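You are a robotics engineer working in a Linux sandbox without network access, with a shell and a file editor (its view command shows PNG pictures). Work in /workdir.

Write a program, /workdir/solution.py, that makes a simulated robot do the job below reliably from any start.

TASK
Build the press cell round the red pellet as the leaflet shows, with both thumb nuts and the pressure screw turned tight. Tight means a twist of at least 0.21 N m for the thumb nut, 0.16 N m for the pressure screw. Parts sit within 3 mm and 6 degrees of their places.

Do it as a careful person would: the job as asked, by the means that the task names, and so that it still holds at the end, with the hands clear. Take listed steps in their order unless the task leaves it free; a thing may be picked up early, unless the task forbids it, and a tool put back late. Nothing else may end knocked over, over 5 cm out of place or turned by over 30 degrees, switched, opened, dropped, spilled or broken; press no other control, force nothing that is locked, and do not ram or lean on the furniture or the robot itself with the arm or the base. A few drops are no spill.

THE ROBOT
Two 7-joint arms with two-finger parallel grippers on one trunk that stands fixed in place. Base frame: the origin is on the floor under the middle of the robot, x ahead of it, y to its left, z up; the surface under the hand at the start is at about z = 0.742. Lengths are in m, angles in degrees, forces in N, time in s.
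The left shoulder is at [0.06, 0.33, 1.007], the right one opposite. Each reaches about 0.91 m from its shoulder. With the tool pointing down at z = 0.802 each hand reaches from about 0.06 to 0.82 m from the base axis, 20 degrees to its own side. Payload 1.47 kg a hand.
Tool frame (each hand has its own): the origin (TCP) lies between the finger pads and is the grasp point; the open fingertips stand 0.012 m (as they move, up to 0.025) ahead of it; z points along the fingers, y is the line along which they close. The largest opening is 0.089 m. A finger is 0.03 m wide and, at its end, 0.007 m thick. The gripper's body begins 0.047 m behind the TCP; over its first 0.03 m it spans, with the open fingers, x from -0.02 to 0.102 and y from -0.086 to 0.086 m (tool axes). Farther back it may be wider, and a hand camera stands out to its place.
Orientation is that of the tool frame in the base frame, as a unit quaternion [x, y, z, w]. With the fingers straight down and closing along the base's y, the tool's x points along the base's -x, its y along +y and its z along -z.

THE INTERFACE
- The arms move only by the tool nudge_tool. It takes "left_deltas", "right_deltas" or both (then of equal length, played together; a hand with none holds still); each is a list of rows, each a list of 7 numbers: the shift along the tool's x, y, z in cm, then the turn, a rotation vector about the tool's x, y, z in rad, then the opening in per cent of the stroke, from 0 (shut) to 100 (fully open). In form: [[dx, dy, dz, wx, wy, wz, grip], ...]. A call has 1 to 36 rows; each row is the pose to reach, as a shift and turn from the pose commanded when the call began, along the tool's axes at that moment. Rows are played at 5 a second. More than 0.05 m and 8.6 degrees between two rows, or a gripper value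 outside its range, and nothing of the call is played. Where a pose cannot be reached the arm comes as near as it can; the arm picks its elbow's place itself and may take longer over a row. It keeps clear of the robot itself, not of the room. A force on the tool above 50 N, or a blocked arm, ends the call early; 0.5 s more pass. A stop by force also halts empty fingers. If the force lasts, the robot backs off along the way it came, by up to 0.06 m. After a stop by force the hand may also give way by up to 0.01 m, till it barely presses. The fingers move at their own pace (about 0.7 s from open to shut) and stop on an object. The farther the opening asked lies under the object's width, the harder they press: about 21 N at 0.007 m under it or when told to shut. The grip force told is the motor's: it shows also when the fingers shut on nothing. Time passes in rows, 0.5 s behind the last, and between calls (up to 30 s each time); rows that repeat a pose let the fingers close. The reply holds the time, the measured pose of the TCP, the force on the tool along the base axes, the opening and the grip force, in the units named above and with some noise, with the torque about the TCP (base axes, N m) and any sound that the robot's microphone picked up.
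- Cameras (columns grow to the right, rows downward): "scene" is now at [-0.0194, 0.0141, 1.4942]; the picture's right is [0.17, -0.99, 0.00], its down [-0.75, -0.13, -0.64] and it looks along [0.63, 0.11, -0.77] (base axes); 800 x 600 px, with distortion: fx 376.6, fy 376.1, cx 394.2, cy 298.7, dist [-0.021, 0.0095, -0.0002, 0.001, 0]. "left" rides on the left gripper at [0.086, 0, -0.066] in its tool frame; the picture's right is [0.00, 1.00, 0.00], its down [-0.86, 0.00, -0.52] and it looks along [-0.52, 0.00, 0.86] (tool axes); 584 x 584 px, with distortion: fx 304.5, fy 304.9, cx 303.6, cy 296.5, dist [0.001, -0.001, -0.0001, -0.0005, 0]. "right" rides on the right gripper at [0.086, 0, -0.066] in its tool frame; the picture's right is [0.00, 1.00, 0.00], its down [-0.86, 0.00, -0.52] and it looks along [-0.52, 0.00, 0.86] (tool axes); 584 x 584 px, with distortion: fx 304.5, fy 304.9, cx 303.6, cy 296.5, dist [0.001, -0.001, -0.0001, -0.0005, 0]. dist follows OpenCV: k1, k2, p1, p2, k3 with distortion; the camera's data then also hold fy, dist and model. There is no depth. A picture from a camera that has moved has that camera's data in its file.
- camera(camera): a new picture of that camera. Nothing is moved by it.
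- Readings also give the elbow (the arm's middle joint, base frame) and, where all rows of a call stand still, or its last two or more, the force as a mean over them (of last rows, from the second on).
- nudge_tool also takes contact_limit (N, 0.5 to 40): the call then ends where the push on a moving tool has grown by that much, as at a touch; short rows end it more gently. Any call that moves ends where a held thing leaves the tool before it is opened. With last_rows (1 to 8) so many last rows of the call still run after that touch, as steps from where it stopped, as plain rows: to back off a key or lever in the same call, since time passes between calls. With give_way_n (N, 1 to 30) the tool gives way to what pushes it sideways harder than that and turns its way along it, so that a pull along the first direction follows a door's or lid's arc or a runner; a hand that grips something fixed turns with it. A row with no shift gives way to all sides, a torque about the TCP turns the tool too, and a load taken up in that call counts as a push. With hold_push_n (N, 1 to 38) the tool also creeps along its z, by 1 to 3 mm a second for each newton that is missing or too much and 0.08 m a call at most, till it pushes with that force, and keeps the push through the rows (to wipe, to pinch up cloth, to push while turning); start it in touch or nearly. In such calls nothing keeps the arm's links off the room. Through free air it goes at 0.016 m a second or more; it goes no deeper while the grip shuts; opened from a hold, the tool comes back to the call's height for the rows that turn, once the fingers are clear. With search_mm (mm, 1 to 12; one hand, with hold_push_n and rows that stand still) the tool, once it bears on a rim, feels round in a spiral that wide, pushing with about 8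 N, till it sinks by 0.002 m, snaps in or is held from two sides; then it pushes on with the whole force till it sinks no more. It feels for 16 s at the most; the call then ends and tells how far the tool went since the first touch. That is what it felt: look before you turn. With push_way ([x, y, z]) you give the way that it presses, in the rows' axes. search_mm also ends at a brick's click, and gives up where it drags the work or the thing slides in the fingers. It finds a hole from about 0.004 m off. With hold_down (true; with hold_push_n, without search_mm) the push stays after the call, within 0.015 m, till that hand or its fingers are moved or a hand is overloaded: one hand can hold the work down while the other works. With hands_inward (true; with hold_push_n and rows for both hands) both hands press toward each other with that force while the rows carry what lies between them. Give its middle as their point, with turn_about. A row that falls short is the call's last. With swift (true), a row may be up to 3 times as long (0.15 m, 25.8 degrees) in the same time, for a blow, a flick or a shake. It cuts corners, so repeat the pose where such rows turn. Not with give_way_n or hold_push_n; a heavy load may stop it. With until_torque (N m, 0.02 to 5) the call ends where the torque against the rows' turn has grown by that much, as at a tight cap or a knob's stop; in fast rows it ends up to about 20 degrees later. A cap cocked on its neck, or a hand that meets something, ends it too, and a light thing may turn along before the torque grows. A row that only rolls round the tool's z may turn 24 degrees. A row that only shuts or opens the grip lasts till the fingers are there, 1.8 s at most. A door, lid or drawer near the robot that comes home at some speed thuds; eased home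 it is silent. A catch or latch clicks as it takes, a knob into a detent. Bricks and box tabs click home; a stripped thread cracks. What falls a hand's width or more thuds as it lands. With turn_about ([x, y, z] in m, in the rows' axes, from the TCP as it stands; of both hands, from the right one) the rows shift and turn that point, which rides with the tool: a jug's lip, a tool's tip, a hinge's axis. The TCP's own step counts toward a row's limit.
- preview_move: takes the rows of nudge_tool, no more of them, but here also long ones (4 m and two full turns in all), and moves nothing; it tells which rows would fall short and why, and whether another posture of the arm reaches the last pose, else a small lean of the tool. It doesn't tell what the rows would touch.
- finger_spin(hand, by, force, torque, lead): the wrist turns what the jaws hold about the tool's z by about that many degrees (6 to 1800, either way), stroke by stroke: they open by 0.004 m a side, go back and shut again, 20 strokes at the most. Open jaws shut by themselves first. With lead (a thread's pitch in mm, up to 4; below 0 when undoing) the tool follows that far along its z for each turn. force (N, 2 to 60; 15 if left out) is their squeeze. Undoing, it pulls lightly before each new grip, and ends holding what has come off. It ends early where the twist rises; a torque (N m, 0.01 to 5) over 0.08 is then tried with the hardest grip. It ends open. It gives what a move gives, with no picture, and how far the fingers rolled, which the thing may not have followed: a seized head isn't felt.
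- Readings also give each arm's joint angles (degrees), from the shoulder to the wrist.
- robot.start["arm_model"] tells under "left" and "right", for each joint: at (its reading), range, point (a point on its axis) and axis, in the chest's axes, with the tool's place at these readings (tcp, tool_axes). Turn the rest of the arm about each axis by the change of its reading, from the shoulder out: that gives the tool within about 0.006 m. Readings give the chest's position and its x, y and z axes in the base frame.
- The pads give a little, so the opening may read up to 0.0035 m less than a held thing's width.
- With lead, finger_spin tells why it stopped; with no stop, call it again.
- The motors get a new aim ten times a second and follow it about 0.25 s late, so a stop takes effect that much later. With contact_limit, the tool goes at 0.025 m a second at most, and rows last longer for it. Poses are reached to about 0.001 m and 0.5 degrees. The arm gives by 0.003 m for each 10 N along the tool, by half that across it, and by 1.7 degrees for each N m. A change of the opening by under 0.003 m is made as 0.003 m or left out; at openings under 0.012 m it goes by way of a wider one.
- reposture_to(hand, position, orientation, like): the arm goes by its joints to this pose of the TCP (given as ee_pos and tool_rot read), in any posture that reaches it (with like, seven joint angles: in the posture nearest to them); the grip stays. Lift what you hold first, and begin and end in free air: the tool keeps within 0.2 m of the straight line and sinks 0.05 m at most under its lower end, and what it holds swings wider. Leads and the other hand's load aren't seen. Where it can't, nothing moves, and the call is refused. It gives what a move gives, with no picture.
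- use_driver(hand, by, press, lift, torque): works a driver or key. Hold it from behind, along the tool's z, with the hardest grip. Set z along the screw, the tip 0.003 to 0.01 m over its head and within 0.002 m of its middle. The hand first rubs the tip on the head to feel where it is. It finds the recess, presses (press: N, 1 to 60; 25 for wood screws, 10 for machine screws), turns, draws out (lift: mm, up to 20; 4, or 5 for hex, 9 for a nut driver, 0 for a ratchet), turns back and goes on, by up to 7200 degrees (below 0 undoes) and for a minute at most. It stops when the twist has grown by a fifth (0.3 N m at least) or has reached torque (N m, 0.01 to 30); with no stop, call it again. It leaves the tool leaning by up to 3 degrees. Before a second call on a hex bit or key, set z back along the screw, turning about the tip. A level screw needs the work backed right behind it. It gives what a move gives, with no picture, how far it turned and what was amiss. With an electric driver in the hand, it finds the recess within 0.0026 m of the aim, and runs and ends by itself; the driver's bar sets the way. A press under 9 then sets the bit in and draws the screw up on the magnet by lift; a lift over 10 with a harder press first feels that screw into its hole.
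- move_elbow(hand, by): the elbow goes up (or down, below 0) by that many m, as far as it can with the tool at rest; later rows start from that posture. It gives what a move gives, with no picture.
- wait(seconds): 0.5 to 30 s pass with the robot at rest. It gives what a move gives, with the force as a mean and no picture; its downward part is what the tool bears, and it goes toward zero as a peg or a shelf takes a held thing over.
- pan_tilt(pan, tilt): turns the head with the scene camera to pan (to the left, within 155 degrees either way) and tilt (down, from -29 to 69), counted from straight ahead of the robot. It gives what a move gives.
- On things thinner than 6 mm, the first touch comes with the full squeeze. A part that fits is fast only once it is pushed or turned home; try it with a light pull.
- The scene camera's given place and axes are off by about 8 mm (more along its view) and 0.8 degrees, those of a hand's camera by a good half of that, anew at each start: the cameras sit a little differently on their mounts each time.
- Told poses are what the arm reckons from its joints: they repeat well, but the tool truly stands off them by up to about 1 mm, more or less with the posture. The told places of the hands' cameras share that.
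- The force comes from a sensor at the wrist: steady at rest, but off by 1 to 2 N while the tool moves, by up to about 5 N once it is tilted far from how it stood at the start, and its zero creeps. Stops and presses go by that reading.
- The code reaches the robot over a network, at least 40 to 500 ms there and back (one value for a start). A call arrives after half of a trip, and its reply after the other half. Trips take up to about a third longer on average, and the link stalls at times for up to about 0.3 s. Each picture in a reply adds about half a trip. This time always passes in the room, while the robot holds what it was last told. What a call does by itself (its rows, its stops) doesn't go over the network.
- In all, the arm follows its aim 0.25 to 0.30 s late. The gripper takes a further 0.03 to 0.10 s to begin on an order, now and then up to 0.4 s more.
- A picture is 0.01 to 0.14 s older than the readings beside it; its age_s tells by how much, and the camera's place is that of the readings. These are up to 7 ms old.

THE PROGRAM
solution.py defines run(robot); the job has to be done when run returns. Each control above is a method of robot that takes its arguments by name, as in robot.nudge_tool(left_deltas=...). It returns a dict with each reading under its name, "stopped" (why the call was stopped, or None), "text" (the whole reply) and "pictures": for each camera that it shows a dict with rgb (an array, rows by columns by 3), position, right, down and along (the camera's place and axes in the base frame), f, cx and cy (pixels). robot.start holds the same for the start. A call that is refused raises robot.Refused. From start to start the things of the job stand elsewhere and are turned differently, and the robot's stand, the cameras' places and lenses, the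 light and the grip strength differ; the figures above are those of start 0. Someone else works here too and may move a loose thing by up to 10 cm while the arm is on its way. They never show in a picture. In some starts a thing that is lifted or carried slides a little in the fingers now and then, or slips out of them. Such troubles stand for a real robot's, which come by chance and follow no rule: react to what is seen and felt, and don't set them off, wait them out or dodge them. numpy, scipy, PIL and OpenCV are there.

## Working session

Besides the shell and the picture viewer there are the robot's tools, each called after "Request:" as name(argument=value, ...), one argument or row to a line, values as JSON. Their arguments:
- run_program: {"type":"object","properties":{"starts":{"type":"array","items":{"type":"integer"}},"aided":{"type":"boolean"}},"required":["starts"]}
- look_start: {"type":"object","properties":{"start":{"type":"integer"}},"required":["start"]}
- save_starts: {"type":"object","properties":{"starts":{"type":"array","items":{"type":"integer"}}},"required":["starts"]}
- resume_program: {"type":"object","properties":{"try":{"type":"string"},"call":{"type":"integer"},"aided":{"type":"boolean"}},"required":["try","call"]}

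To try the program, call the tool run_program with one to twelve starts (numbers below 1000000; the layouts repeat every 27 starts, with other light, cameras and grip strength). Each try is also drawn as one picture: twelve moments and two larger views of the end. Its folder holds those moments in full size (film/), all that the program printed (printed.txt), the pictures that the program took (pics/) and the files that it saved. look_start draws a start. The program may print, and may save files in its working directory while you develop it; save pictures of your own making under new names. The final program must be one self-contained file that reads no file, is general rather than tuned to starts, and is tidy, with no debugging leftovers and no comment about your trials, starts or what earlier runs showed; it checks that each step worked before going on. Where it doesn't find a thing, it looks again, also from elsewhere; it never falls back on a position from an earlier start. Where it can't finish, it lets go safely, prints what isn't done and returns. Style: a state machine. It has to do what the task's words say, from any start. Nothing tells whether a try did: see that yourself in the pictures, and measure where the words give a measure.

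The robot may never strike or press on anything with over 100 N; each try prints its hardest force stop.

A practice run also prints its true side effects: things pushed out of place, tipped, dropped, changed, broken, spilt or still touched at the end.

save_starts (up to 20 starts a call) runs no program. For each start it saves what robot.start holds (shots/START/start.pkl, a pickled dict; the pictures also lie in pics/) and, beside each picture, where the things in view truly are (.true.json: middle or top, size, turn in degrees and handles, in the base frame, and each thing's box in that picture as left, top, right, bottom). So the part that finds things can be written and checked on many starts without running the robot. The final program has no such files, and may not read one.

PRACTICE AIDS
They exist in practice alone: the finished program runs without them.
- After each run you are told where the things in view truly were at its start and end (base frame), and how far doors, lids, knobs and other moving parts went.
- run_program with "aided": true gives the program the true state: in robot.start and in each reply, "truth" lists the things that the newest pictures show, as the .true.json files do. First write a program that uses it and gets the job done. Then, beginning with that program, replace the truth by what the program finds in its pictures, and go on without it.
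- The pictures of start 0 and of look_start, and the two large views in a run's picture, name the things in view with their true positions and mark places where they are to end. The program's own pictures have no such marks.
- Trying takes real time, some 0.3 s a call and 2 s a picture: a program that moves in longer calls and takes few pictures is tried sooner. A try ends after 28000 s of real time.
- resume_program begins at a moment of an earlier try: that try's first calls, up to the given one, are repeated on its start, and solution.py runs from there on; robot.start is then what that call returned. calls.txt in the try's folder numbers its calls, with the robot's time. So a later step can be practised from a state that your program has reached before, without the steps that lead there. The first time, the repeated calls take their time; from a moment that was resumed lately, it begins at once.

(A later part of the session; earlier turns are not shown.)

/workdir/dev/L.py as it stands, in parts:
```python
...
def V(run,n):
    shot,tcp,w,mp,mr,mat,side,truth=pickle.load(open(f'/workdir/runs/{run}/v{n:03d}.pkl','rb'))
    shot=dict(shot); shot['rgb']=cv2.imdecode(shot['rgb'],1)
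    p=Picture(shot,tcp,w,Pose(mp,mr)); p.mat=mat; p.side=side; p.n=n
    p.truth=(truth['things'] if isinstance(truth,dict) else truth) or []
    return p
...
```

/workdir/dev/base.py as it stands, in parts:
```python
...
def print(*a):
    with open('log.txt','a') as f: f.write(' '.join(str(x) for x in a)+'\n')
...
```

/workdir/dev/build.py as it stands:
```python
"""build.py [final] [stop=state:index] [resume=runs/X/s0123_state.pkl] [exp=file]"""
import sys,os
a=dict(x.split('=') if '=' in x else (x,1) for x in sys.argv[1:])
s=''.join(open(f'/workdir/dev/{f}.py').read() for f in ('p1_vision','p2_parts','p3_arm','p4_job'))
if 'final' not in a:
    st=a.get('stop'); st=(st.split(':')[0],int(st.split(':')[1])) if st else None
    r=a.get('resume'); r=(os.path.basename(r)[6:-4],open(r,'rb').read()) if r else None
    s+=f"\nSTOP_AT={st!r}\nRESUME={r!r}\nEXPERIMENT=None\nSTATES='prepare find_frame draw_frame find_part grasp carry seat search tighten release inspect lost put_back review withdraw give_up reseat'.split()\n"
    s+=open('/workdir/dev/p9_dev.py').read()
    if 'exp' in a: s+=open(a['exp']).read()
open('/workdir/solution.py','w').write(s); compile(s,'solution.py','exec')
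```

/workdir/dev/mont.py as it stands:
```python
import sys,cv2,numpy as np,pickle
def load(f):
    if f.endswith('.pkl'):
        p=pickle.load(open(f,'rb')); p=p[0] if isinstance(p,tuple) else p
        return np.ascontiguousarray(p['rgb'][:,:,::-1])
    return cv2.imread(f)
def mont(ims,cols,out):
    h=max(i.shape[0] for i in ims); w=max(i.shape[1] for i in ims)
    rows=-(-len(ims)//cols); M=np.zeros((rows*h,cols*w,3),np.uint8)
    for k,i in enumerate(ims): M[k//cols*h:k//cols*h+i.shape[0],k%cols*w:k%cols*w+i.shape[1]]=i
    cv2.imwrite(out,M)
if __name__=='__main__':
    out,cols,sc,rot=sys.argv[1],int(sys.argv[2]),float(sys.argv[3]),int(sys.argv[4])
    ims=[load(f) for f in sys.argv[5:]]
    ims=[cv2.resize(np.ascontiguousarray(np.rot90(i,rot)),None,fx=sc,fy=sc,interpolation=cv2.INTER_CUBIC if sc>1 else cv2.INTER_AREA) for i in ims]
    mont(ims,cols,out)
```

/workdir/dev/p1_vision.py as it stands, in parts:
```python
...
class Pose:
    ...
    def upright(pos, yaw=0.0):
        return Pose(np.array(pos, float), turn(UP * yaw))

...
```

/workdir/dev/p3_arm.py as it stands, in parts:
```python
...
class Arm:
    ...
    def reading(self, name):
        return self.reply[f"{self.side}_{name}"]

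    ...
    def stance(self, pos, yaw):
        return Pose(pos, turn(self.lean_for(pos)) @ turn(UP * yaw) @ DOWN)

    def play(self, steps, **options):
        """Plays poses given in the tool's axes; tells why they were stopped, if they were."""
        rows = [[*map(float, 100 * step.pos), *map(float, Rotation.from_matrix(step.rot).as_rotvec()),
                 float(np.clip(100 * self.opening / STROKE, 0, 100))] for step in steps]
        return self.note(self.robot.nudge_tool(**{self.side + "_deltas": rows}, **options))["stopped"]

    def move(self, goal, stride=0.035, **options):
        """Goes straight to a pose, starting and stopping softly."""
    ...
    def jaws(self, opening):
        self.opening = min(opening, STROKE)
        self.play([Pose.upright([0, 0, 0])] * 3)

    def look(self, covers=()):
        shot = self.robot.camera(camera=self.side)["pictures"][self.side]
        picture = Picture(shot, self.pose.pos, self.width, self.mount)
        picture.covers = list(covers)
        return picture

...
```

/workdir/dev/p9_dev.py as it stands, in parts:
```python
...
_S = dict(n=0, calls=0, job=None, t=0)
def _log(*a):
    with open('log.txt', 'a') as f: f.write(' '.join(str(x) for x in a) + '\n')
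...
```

Request:
resume_program(
  try="012_start0",
  call=417,
  aided=true,
)

```text
start 0: the program ran to its end; ended at 932 s after 28 calls; force stops 0; side effects: none; picture: runs/014_start0/film.png
truly, at the start (base frame, m): press cell frame middle [0.574, 0.082, 0.809], turned 172.0 degrees; white insulator middle [0.57, 0.316, 0.753], turned -88.0 degrees; steel anvil middle [0.63, 0.379, 0.759], turned -88.0 degrees; beige sleeve middle [0.572, 0.254, 0.763], turned -88.0 degrees; blue jacket middle [0.692, 0.381, 0.758], turned -88.0 degrees; red pellet middle [0.632, 0.317, 0.751], turned -88.0 degrees; brass plunger middle [0.696, 0.257, 0.761], turned -88.0 degrees; black insulator middle [0.568, 0.378, 0.753], turned -88.0 degrees; blue bridge middle [0.71, -0.175, 0.755], turned -91.0 degrees; thick washer middle [0.649, -0.112, 0.755], turned -91.0 degrees; thick washer middle [0.648, -0.174, 0.755], turned -91.0 degrees; thumb nut middle [0.591, -0.111, 0.753], turned 89.0 degrees; thumb nut middle [0.59, -0.173, 0.753], turned 89.0 degrees; pressure screw middle [0.647, -0.236, 0.771], turned 89.0 degrees; white clamp tray middle [0.65, -0.174, 0.753], turned -91.0 degrees; grey piston tray middle [0.632, 0.317, 0.75], turned -88.0 degrees
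truly, at the end (base frame, m): press cell frame middle [0.493, 0.041, 0.809], turned -153.0 degrees; white insulator middle [0.494, 0.041, 0.761], turned -112.0 degrees; steel anvil middle [0.494, 0.041, 0.776], turned 158.0 degrees; beige sleeve middle [0.515, 0.152, 0.756], turned 163.0 degrees; blue jacket middle [0.491, 0.039, 0.784], turned -112.0 degrees; red pellet middle [0.494, 0.04, 0.795], turned -117.0 degrees; brass plunger middle [0.493, 0.041, 0.815], turned -116.0 degrees; black insulator middle [0.493, 0.041, 0.832], turned -127.0 degrees; blue bridge middle [0.493, 0.04, 0.857], turned -153.0 degrees; thick washer middle [0.431, 0.009, 0.862], turned -87.0 degrees; thick washer middle [0.556, 0.072, 0.862], turned -51.0 degrees; thumb nut middle [0.431, 0.009, 0.871], turned 131.0 degrees; thumb nut middle [0.59, -0.173, 0.753], turned 89.0 degrees; pressure screw middle [0.647, -0.236, 0.771], turned 89.0 degrees; grey piston tray middle [0.632, 0.317, 0.75], turned -88.0 degrees; white clamp tray middle [0.65, -0.174, 0.753], turned -91.0 degrees
```

```bash
cd /workdir && cat runs/014_start0/log.txt | cut -c1-320; cat runs/014_start0/printed.txt; python3 -c "
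exec(open('/workdir/dev/L.py').read())
for n in range(1,6):
    p=V('014_start0',n)
    print([(t['centre'],t['yaw'],t['foot_top_z']) for t in p.truth if ('nut' in t['name'] or 'frame' in t['name']) and t['centre'][0]<0.55])
"
```

```text
    c1 t872 r 1  [431.1   9.3 893.9] yaw162.1 [0.3 0.2] F [0.6, 0.4, 0.3] Mz 0.04 w 41.5 0.0 j  
    c2 t874 r 3  [431.2   9.6 893.9] yaw162.1 [0.4 0.1] F [0.4, 0.5, -0.2] Mz 0.05 w 27.3 21.0 j  
    c3 t876 r 3  [431.2   9.6 893.9] yaw160.0 [ 0.3 -0.1] F [0.4, 0.6, -0.3] Mz 0.13 w 27.3 20.9 j  
   T [-0.13, 0.02, 0.13]
    c4 t877 r 3  [431.2   9.6 893.9] yaw158.2 [ 0.3 -0.1] F [1.1, 0.5, 0.1] Mz 0.11 w 27.3 20.7 j  
   T [-0.11, 0.13, 0.11]
    c5 t878 r 3  [431.2   9.6 893.9] yaw156.1 [ 0.3 -0.1] F [0.7, 0.4, -0.2] Mz 0.13 w 27.3 21.3 j  
   T [-0.09, 0.09, 0.13]
    c6 t880 r 3  [431.2   9.6 893.9] yaw154.3 [ 0.3 -0.1] F [0.5, 0.6, 0.2] Mz 0.15 w 27.3 21.4 j  
   T [-0.18, 0.11, 0.15]
    c7 t881 r 3  [431.1   9.6 893.9] yaw152.3 [ 0.2 -0.2] F [0.3, 0.2, -0.1] Mz 0.21 w 27.3 20.8 j  
   T [-0.09, 0.07, 0.21]
    c8 t882 r 3  [431.1   9.6 893.9] yaw150.1 [ 0.2 -0.2] F [-0.2, 0.1, 0.6] Mz 0.18 w 27.3 21.2 j  
   T [-0.09, 0.05, 0.18]
    c9 t884 r 3  [431.1   9.6 893.9] yaw148.3 [ 0.2 -0.2] F [1.0, 1.1, -0.2] Mz 0.21 w 27.3 20.3 j  
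   T [-0.05, 0.08, 0.21]
    c10 t885 r 3  [431.    9.6 893.9] yaw146.3 [ 0.3 -0.2] F [1.4, 1.6, 0.0] Mz 0.28 w 27.3 20.8 j  
   T [-0.2, 0.14, 0.28]
    c11 t886 r 3  [431.    9.6 893.9] yaw144.5 [ 0.2 -0.2] F [1.5, 1.4, -0.3] Mz 0.2 w 27.3 20.9 j  
   T [-0.09, 0.14, 0.2]
    c12 t888 r 3  [430.8   9.8 893.9] yaw142.6 [ 0.2 -0.1] F [1.3, 1.7, -0.3] Mz 0.24 w 27.6 20.9 j  
   T [-0.11, 0.08, 0.24]
    c13 t889 r 3  [430.8   9.8 893.8] yaw140.2 [ 0.2 -0.1] F [1.6, 1.8, -0.1] Mz 0.2 w 27.6 20.2 j  
   T [-0.12, 0.11, 0.2]
    c14 t891 r 3  [430.8   9.8 893.7] yaw138.4 [ 0.2 -0.2] F [0.5, 0.8, 0.0] Mz 0.2 w 27.6 20.0 j  
   T [-0.18, 0.15, 0.2]
    c15 t892 r 3  [430.8   9.9 893.7] yaw136.1 [ 0.2 -0.2] F [1.1, 1.2, -0.1] Mz 0.17 w 27.9 21.0 j  
   T [-0.17, 0.15, 0.17]
    c16 t893 r 3  [430.8   9.9 893.7] yaw134.2 [ 0.2 -0.2] F [0.3, 0.6, 0.1] Mz 0.15 w 27.9 21.0 j  
   T [-0.07, 0.03, 0.15]
    pic 1 (c17)
    c18 t896 r 4  [430.8   9.9 893.6] yaw118.8 [ 0.1 -0.1] F [0.4, 0.7, -0.2] Mz 0.04 w 27.3 20.5 j  
   T [-0.09, 0.02, 0.04]
    c19 t897 r 4  [431.    9.3 893.6] yaw104.0 [ 0.4 -0. ] F [0.8, 0.9, -0.4] Mz 0.13 w 27.9 20.9 j  
   T [-0.07, 0.1, 0.13]
    c20 t899 r 4  [430.9   9.4 893.5] yaw88.5 [ 0.4 -0.1] F [0.1, 0.0, 0.5] Mz 0.0 w 27.3 20.5 j  
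   T [-0.1, 0.14, 0.0]
    pic 2 (c21)
    c22 t901 r 3  [430.9   9.5 893.4] yaw88.9 [ 0.4 -0.1] F [0.5, 0.6, -0.1] Mz 0.03 w 41.5 0.1 j  
    c23 t915 r finger_spin {'by': 60, 'force': 40, 'torque': 0.5, 'lead': 1.25} [431.2   9.  893.3] yaw73.8 [0.1 0.1] F [0.8, 1.0, -0.3] Mz 0.03 w 41.2 0.1 j [36, 11, 7, 116, -1, 53, 150] 
      | fingers rolled: 60.0
      | strokes: 1
    pic 3 (c24)
    c25 t930 r finger_spin {'by': 60, 'force': 60, 'torque': 1.0, 'lead': 1.25} [430.7   9.3 893.2] yaw74.7 [ 0. -0.] F [0.6, 0.3, -0.1] Mz 0.03 w 41.8 0.0 j [36, 11, 7, 116, -2, 53, 149] 
      | fingers rolled: 60.0
      | strokes: 1
    pic 4 (c26)
    c27 t931 r 2  [430.6   8.6 932.8] yaw74.7 [ 0. -0.] F [0.8, 0.3, -0.5] Mz 0.03 w 49.9 0.1 j  
    pic 5 (c28)
END 28 calls 5 pics t 931.2 cpu 0
[([0.494, 0.041, 0.809], -153.0, [0.742, 0.876]), ([0.431, 0.01, 0.871], 131.0, [0.864, 0.879])]
[([0.494, 0.041, 0.809], -153.0, [0.742, 0.876]), ([0.431, 0.01, 0.871], 131.0, [0.864, 0.879])]
[([0.494, 0.041, 0.809], -153.0, [0.742, 0.876]), ([0.431, 0.01, 0.871], 131.0, [0.864, 0.879])]
[([0.493, 0.041, 0.809], -153.0, [0.742, 0.876]), ([0.431, 0.009, 0.871], 131.0, [0.864, 0.879])]
[([0.493, 0.041, 0.809], -153.0, [0.742, 0.876]), ([0.431, 0.009, 0.871], 131.0, [0.864, 0.879])]
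```

```bash
cd /workdir && cat > dev/e3.py <<'E'
def nut(arm,name='nut'):
    arm.look()
    tr=_S['truth']; tr=tr['things'] if isinstance(tr,dict) else tr
    _log('NUT',[(t['yaw'],t['foot_top_z']) for t in tr if name in t['name'] and t['centre'][2]>0.8])
def EXPERIMENT(s):
    arm=s.arms['right']; R=s.robot
    arm.opening=0.0415
    arm.move(arm.stance(np.array([0.431,0.010,0.894]),arm.yaw))
    for tq in (0.08,0.12,0.16,0.2,0.24,0.28,0.32,0.36):
        y=arm.yaw
        arm.jaws(0)
        arm.play([Pose.upright([0,0,0],1.0*k) for k in range(1,37)],until_torque=tq)
        nut(arm)
        arm.jaws(0.0415)
        arm.move(arm.stance(np.array([0.431,0.010,0.894]),y))
    for sp in (3,8,20):
        y=arm.yaw
        arm.jaws(0)
        arm.play([Pose.upright([0,0,0],sp*k) for k in range(1,1+80//sp)])
        nut(arm)
        arm.jaws(0.0415)
        arm.move(arm.stance(np.array([0.431,0.010,0.894]),y))
    for tq in (0.16,0.2,0.24,0.28,0.32):
        y=arm.yaw
        arm.jaws(0)
        arm.play([Pose.upright([0,0,0],-1.0*k) for k in range(1,37)],until_torque=tq)
        nut(arm)
        arm.jaws(0.0415)
        arm.move(arm.stance(np.array([0.431,0.010,0.894]),y))
E
python3 dev/build.py resume=runs/008_start0/s0408_tighten.pkl exp=dev/e3.py
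```

```text
(no output)
```

Request:
resume_program(
  try="012_start0",
  call=417,
  aided=true,
)

```text
start 0: the program ran to its end; ended at 1040 s after 81 calls; force stops 0; side effects: none; picture: runs/015_start0/film.png
truly, at the start (base frame, m): press cell frame middle [0.574, 0.082, 0.809], turned 172.0 degrees; white insulator middle [0.57, 0.316, 0.753], turned -88.0 degrees; steel anvil middle [0.63, 0.379, 0.759], turned -88.0 degrees; beige sleeve middle [0.572, 0.254, 0.763], turned -88.0 degrees; blue jacket middle [0.692, 0.381, 0.758], turned -88.0 degrees; red pellet middle [0.632, 0.317, 0.751], turned -88.0 degrees; brass plunger middle [0.696, 0.257, 0.761], turned -88.0 degrees; black insulator middle [0.568, 0.378, 0.753], turned -88.0 degrees; blue bridge middle [0.71, -0.175, 0.755], turned -91.0 degrees; thick washer middle [0.649, -0.112, 0.755], turned -91.0 degrees; thick washer middle [0.648, -0.174, 0.755], turned -91.0 degrees; thumb nut middle [0.591, -0.111, 0.753], turned 89.0 degrees; thumb nut middle [0.59, -0.173, 0.753], turned 89.0 degrees; pressure screw middle [0.647, -0.236, 0.771], turned 89.0 degrees; white clamp tray middle [0.65, -0.174, 0.753], turned -91.0 degrees; grey piston tray middle [0.632, 0.317, 0.75], turned -88.0 degrees
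truly, at the end (base frame, m): press cell frame middle [0.493, 0.041, 0.809], turned -153.0 degrees; white insulator middle [0.494, 0.041, 0.761], turned -112.0 degrees; steel anvil middle [0.493, 0.041, 0.776], turned 158.0 degrees; beige sleeve middle [0.515, 0.152, 0.756], turned 163.0 degrees; blue jacket middle [0.491, 0.039, 0.784], turned -112.0 degrees; black insulator middle [0.492, 0.042, 0.832], turned -127.0 degrees; blue bridge middle [0.493, 0.041, 0.857], turned -153.0 degrees; thick washer middle [0.431, 0.009, 0.862], turned -87.0 degrees; thick washer middle [0.556, 0.072, 0.862], turned -51.0 degrees; thumb nut middle [0.431, 0.009, 0.872], turned -174.0 degrees; thumb nut middle [0.59, -0.173, 0.753], turned 89.0 degrees; pressure screw middle [0.647, -0.236, 0.771], turned 89.0 degrees; grey piston tray middle [0.632, 0.317, 0.75], turned -88.0 degrees; white clamp tray middle [0.65, -0.174, 0.753], turned -91.0 degrees; towel middle [0.575, 0.632, 0.759], its own corners [[0.536, 0.56, 0.743], [0.499, 0.655, 0.743], [0.546, 0.778, 0.743], [0.709, 0.601, 0.743]], 34% lying open; press cell leaflet middle [0.87, 0.07, 0.875], turned -90.0 degrees
```

```bash
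cd /workdir && grep -E "NUT|until| r (26|10|4) " runs/015_start0/log.txt | cut -c1-220; cat runs/015_start0/printed.txt
```

```text
    c3 t875 r 36 {'until_torque': 0.08} [431.2   9.6 893.9] yaw161.7 [ 0.3 -0.1] F [0.4, 0.5, -0.2] Mz -0.04 w 27.3 20.7 j [29, 11, 14, 116, -3, 53, 63] stopped in row 2 (right hand): the torque grew by the amount asked
NUT [(147.0, [0.864, 0.879])]
    c8 t881 r 36 {'until_torque': 0.12} [431.3   9.7 893.8] yaw161.4 [-0.1  0. ] F [0.5, 0.1, 0.1] Mz -0.07 w 26.7 21.3 j [29, 11, 14, 116, -4, 53, 64] stopped in row 3 (right hand): the torque grew by the amount asked
NUT [(146.0, [0.864, 0.879])]
    c13 t888 r 36 {'until_torque': 0.16} [431.2   9.7 893.8] yaw158.9 [-0.1  0. ] F [0.5, 0.4, -0.2] Mz 0.02 w 27.3 21.2 j [29, 11, 14, 116, -4, 53, 66] stopped in row 5 (right hand): the torque grew by the amount asked
NUT [(143.0, [0.864, 0.879])]
    c18 t898 r 36 {'until_torque': 0.2} [430.8   9.8 893.8] yaw153.3 [ 0. -0.] F [0.6, 0.9, 0.0] Mz -0.1 w 26.7 20.9 j [30, 11, 14, 116, -3, 53, 72] stopped in row 11 (right hand): the torque grew by the amount asked
NUT [(138.0, [0.864, 0.879])]
    c23 t907 r 36 {'until_torque': 0.24} [430.8   9.9 893.9] yaw150.1 [ 0. -0.] F [1.3, 1.7, -0.5] Mz -0.04 w 27.3 21.0 j [30, 11, 13, 116, -3, 53, 75] stopped in row 14 (right hand): the torque grew by the amount asked
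NUT [(136.0, [0.864, 0.879])]
    c28 t917 r 36 {'until_torque': 0.28} [430.8   9.9 894. ] yaw148.7 [-0.1  0.1] F [0.0, 0.3, 0.0] Mz 0.06 w 27.3 20.8 j [30, 11, 13, 116, -3, 53, 76] stopped in row 15 (right hand): the torque grew by the amount asked
NUT [(135.0, [0.864, 0.879])]
    c33 t928 r 36 {'until_torque': 0.32} [430.5  10.  894.1] yaw145.1 [ 0.1 -0.1] F [0.6, 0.8, -0.4] Mz 0.03 w 27.3 20.9 j [30, 11, 13, 116, -3, 53, 80] stopped in row 19 (right hand): the torque grew by the amount asked
NUT [(133.0, [0.864, 0.879])]
    c36 t932 r 4  [430.9  10.3 894.2] yaw162.8 [-0.  -0.2] F [0.0, 0.3, -0.4] Mz 0.05 w 41.5 0.1 j  
    c38 t944 r 36 {'until_torque': 0.36} [430.8  10.  894.1] yaw126.8 [-0.1  0.1] F [0.1, 0.0, 0.3] Mz 0.12 w 27.9 20.9 j [32, 11, 11, 116, -3, 53, 98] 
NUT [(132.0, [0.864, 0.879])]
    c43 t955 r 26  [431.    9.9 893.7] yaw85.1 [ 0.2 -0. ] F [0.5, 0.7, 0.0] Mz 0.26 w 27.3 21.1 j [35, 11, 8, 116, -2, 53, 139] 
NUT [(131.0, [0.864, 0.879])]
    c48 t965 r 10  [430.8   9.4 893.5] yaw83.3 [-0.1 -0.1] F [0.0, -1.8, 0.3] Mz 0.31 w 27.3 21.0 j [35, 11, 8, 116, -2, 53, 141] 
NUT [(131.0, [0.864, 0.879])]
    c53 t974 r 4  [430.7   9.7 894. ] yaw83.4 [ 0.1 -0.1] F [0.1, 0.1, 0.1] Mz 0.24 w 27.3 21.1 j  
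NUT [(130.0, [0.864, 0.879])]
    c58 t986 r 36 {'until_torque': 0.16} [431.2   9.7 894. ] yaw175.9 [0.1 0.1] F [0.7, 0.3, -0.3] Mz 0.11 w 27.3 20.6 j [27, 11, 16, 116, -4, 53, 49] stopped in row 14 (right hand): the torque grew by the amount asked
NUT [(131.0, [0.864, 0.879])]
    c63 t996 r 36 {'until_torque': 0.2} [430.8   9.7 894. ] yaw176.6 [-0.1  0.1] F [0.8, 0.2, 0.0] Mz 0.08 w 27.3 20.7 j [27, 11, 16, 116, -4, 53, 49] stopped in row 15 (right hand): the torque grew by the amount asked
NUT [(131.0, [0.864, 0.879])]
    c68 t1007 r 36 {'until_torque': 0.24} [431.3   9.9 893.8] yaw178.9 [-0.1  0.2] F [0.8, 0.5, 0.1] Mz 0.05 w 27.3 20.8 j [27, 12, 16, 116, -4, 53, 46] stopped in row 18 (right hand): the torque grew by the amount asked
NUT [(132.0, [0.864, 0.879])]
    c73 t1021 r 36 {'until_torque': 0.28} [430.9   9.8 893.6] yaw-161.4 [0.1 0. ] F [1.2, 0.7, -0.4] Mz -0.04 w 27.3 21.1 j [25, 11, 18, 116, -4, 53, 27] 
NUT [(152.0, [0.864, 0.879])]
    c78 t1035 r 36 {'until_torque': 0.32} [430.6  10.  894.5] yaw-161.4 [-0.1 -0. ] F [1.0, 0.4, -0.3] Mz 0.01 w 27.3 21.2 j [25, 11, 18, 116, -5, 53, 27] 
NUT [(-174.0, [0.864, 0.879])]
```

```bash
cd /workdir && cat > dev/e3.py <<'E'
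def nut(arm,name='nut'):
    arm.look()
    tr=_S['truth']; tr=tr['things'] if isinstance(tr,dict) else tr
    return [t['yaw'] for t in tr if name in t['name'] and t['centre'][2]>0.8]
def reads(arm,n=7):
    v=[arm.reading('ft_torque')[2]]
    for i in range(n):
        arm.play([Pose.upright([0,0,0])]); v.append(arm.reading('ft_torque')[2])
    return np.array(v)
def EXPERIMENT(s):
    arm=s.arms['right']; R=s.robot
    arm.opening=0.0415
    P=np.array([0.431,0.010,0.894])
    arm.move(arm.stance(P,arm.yaw))
    z=reads(arm); _log('ZERO',z); z=z.mean()
    arm.jaws(0)
    v=reads(arm)-z; _log('NUT',round(arm.yaw,1),nut(arm),np.round(v,2),round(v.mean(),3))
    for i in range(11):
        arm.play([Pose.upright([0,0,0],2)]*2)
        v=reads(arm)-z; _log('NUT',round(arm.yaw,1),nut(arm),np.round(v,2),round(v.mean(),3),arm.width)
    for sp,sw in ((24,False),(24,False),(24,True),(25,True),(25,True)):
        arm.jaws(0.0415)
        arm.move(arm.stance(P,-100))
        arm.jaws(0)
        arm.play([Pose.upright([0,0,0],sp*k) for k in range(1,8)],swift=sw)
        v=reads(arm)-z; _log('NUT fast',round(arm.yaw,1),nut(arm),np.round(v,2),round(v.mean(),3),arm.width)
    arm.jaws(0.0415)
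    arm.move(arm.stance(P,130))
    arm.jaws(0)
    for i in range(16):
        arm.play([Pose.upright([0,0,0],-2)]*2)
        v=reads(arm,4)-z; _log('NUT undo',round(arm.yaw,1),nut(arm),np.round(v,2),round(v.mean(),3),arm.width)
E
python3 dev/build.py resume=runs/008_start0/s0408_tighten.pkl exp=dev/e3.py
```

```text
(no output)
```

Request:
resume_program(
  try="012_start0",
  call=417,
  aided=true,
)

```text
start 0: the program ran to its end; ended at 1175 s after 275 calls; force stops 0; side effects: pc hat is still touched; pc nut0 is still touched; picture: runs/016_start0/film.png
truly, at the start (base frame, m): press cell frame middle [0.574, 0.082, 0.809], turned 172.0 degrees; white insulator middle [0.57, 0.316, 0.753], turned -88.0 degrees; steel anvil middle [0.63, 0.379, 0.759], turned -88.0 degrees; beige sleeve middle [0.572, 0.254, 0.763], turned -88.0 degrees; blue jacket middle [0.692, 0.381, 0.758], turned -88.0 degrees; red pellet middle [0.632, 0.317, 0.751], turned -88.0 degrees; brass plunger middle [0.696, 0.257, 0.761], turned -88.0 degrees; black insulator middle [0.568, 0.378, 0.753], turned -88.0 degrees; blue bridge middle [0.71, -0.175, 0.755], turned -91.0 degrees; thick washer middle [0.649, -0.112, 0.755], turned -91.0 degrees; thick washer middle [0.648, -0.174, 0.755], turned -91.0 degrees; thumb nut middle [0.591, -0.111, 0.753], turned 89.0 degrees; thumb nut middle [0.59, -0.173, 0.753], turned 89.0 degrees; pressure screw middle [0.647, -0.236, 0.771], turned 89.0 degrees; white clamp tray middle [0.65, -0.174, 0.753], turned -91.0 degrees; grey piston tray middle [0.632, 0.317, 0.75], turned -88.0 degrees
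truly, at the end (base frame, m): press cell frame middle [0.493, 0.041, 0.809], turned -154.0 degrees; white insulator middle [0.494, 0.041, 0.761], turned -113.0 degrees; steel anvil middle [0.493, 0.041, 0.776], turned 156.0 degrees; beige sleeve middle [0.515, 0.152, 0.756], turned 163.0 degrees; blue jacket middle [0.49, 0.039, 0.784], turned -113.0 degrees; red pellet middle [0.483, 0.038, 0.792], turned -99.0 degrees; brass plunger middle [0.422, 0.097, 0.753], turned 72.0 degrees; black insulator middle [0.172, 0.158, 0.753], turned 0.0 degrees; blue bridge middle [0.493, 0.041, 0.857], turned -154.0 degrees; thick washer middle [0.431, 0.011, 0.862], turned -88.0 degrees; thick washer middle [0.557, 0.071, 0.862], turned -51.0 degrees; thumb nut middle [0.43, 0.011, 0.871], turned 130.0 degrees; thumb nut middle [0.59, -0.173, 0.753], turned 89.0 degrees; pressure screw middle [0.647, -0.236, 0.771], turned 89.0 degrees; grey piston tray middle [0.632, 0.317, 0.75], turned -88.0 degrees; white clamp tray middle [0.65, -0.174, 0.753], turned -91.0 degrees
```

```bash
cd /workdir && grep -E "NUT|ZERO" runs/016_start0/log.txt | cut -c1-220; cat runs/016_start0/printed.txt
```

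```text
ZERO [0.04 0.03 0.03 0.03 0.03 0.03 0.03 0.03]
NUT 162.1 [147.0] [-0.   -0.    0.01 -0.    0.01  0.01 -0.   -0.  ] 0.002
NUT 160.1 [145.0] [0.1  0.06 0.05 0.05 0.05 0.05 0.04 0.04] 0.054 0.0273
NUT 158.0 [143.0] [0.14 0.07 0.05 0.06 0.06 0.05 0.05 0.05] 0.065 0.0273
NUT 155.9 [141.0] [0.13 0.08 0.07 0.07 0.06 0.06 0.05 0.06] 0.071 0.0273
NUT 153.9 [139.0] [0.14 0.08 0.06 0.06 0.06 0.06 0.06 0.04] 0.069 0.0273
NUT 151.9 [138.0] [0.16 0.1  0.08 0.07 0.07 0.06 0.06 0.06] 0.081 0.0273
NUT 150.0 [136.0] [0.18 0.11 0.08 0.08 0.07 0.07 0.07 0.05] 0.088 0.0273
NUT 148.1 [135.0] [0.2  0.11 0.11 0.09 0.07 0.07 0.08 0.08] 0.1 0.0273
NUT 146.2 [133.0] [0.22 0.15 0.1  0.1  0.08 0.09 0.1  0.1 ] 0.116 0.0273
NUT 144.1 [132.0] [0.28 0.16 0.14 0.1  0.09 0.1  0.12 0.11] 0.136 0.0273
NUT 142.2 [132.0] [0.24 0.15 0.12 0.1  0.11 0.09 0.1  0.09] 0.124 0.0276
NUT 140.1 [132.0] [0.21 0.14 0.1  0.11 0.09 0.08 0.1  0.08] 0.112 0.0276
NUT fast 91.6 [130.0] [ 0.05 -0.04 -0.03 -0.01 -0.02 -0.02 -0.03 -0.03] -0.017 0.0276
NUT fast 92.3 [128.0] [ 0.04 -0.08 -0.05 -0.05  0.01 -0.05 -0.07 -0.06] -0.04 0.0276
NUT fast 91.9 [127.0] [ 0.09 -0.   -0.01 -0.02 -0.03 -0.02 -0.   -0.02] -0.003 0.0279
NUT fast 85.1 [126.0] [-0.   -0.05 -0.04 -0.06 -0.06 -0.06 -0.08 -0.1 ] -0.058 0.0273
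NUT fast 85.1 [126.0] [ 0.02  0.01 -0.07 -0.07 -0.05 -0.08 -0.05 -0.1 ] -0.05 0.0276
NUT undo 132.2 [126.0] [-0.01 -0.01 -0.01  0.01  0.01] -0.003 0.0276
NUT undo 134.5 [126.0] [-0.05 -0.02 -0.02  0.02  0.04] -0.007 0.0276
NUT undo 136.0 [126.0] [-0.    0.02  0.07  0.07  0.08] 0.047 0.0276
NUT undo 138.3 [126.0] [0.03 0.04 0.05 0.07 0.08] 0.053 0.0273
NUT undo 140.2 [126.0] [-0.1  -0.08 -0.05 -0.03 -0.02] -0.057 0.0273
NUT undo 142.0 [126.0] [-0.16 -0.13 -0.09 -0.03 -0.04] -0.091 0.0273
NUT undo 144.3 [127.0] [-0.22 -0.14 -0.07 -0.06 -0.03] -0.105 0.0273
NUT undo 146.1 [128.0] [-0.2  -0.16 -0.11 -0.05 -0.05] -0.115 0.0273
NUT undo 148.0 [128.0] [-0.21 -0.12 -0.09 -0.06 -0.07] -0.111 0.0276
NUT undo 149.9 [128.0] [-0.16 -0.08 -0.06 -0.04 -0.05] -0.079 0.0276
NUT undo 152.0 [129.0] [-0.16 -0.12 -0.06 -0.03 -0.02] -0.079 0.0276
NUT undo 154.0 [129.0] [-0.14 -0.09 -0.06 -0.06 -0.03] -0.077 0.0279
NUT undo 156.0 [129.0] [-0.03 -0.05 -0.04 -0.05 -0.03] -0.041 0.0279
NUT undo 157.9 [130.0] [-0.15 -0.08 -0.06 -0.05 -0.03] -0.075 0.0279
NUT undo 159.9 [130.0] [-0.11 -0.07 -0.04 -0.04 -0.03] -0.059 0.0279
NUT undo 162.1 [130.0] [-0.1  -0.05 -0.04 -0.05 -0.05] -0.059 0.0279
```

View /workdir/runs/016_start0/film.png

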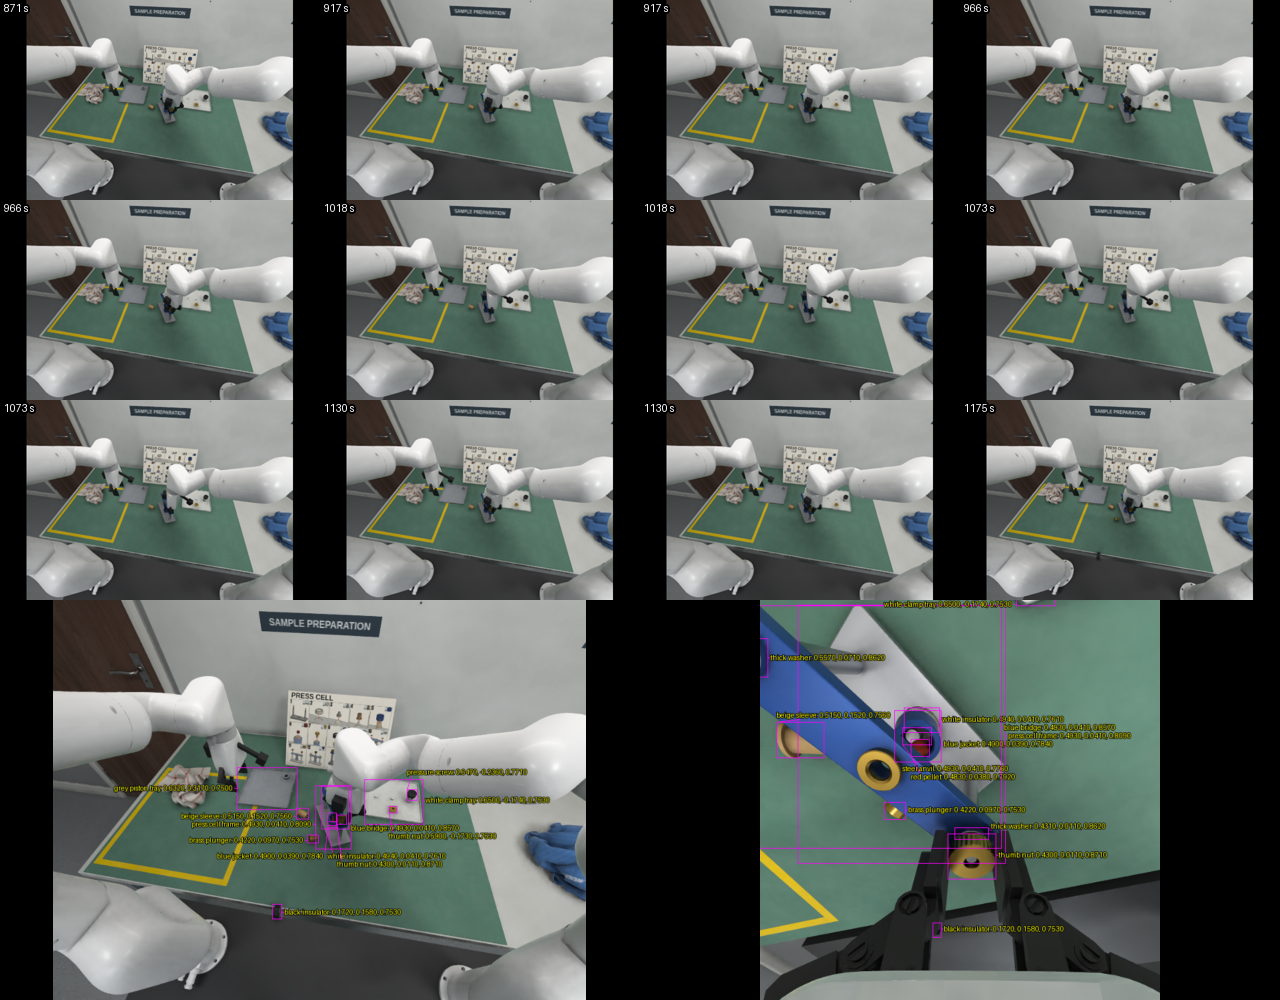

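```bash
cd /workdir && grep -h "|" runs/016_start0/log.txt | sort | uniq -c | head; grep -o "w 36.[0-9] [0-9.]*" runs/011_start1/log.txt | head -3
```

```text
      1       | heard: thud
w 36.0 24.3
w 36.0 25.2
w 36.0 25.0
```

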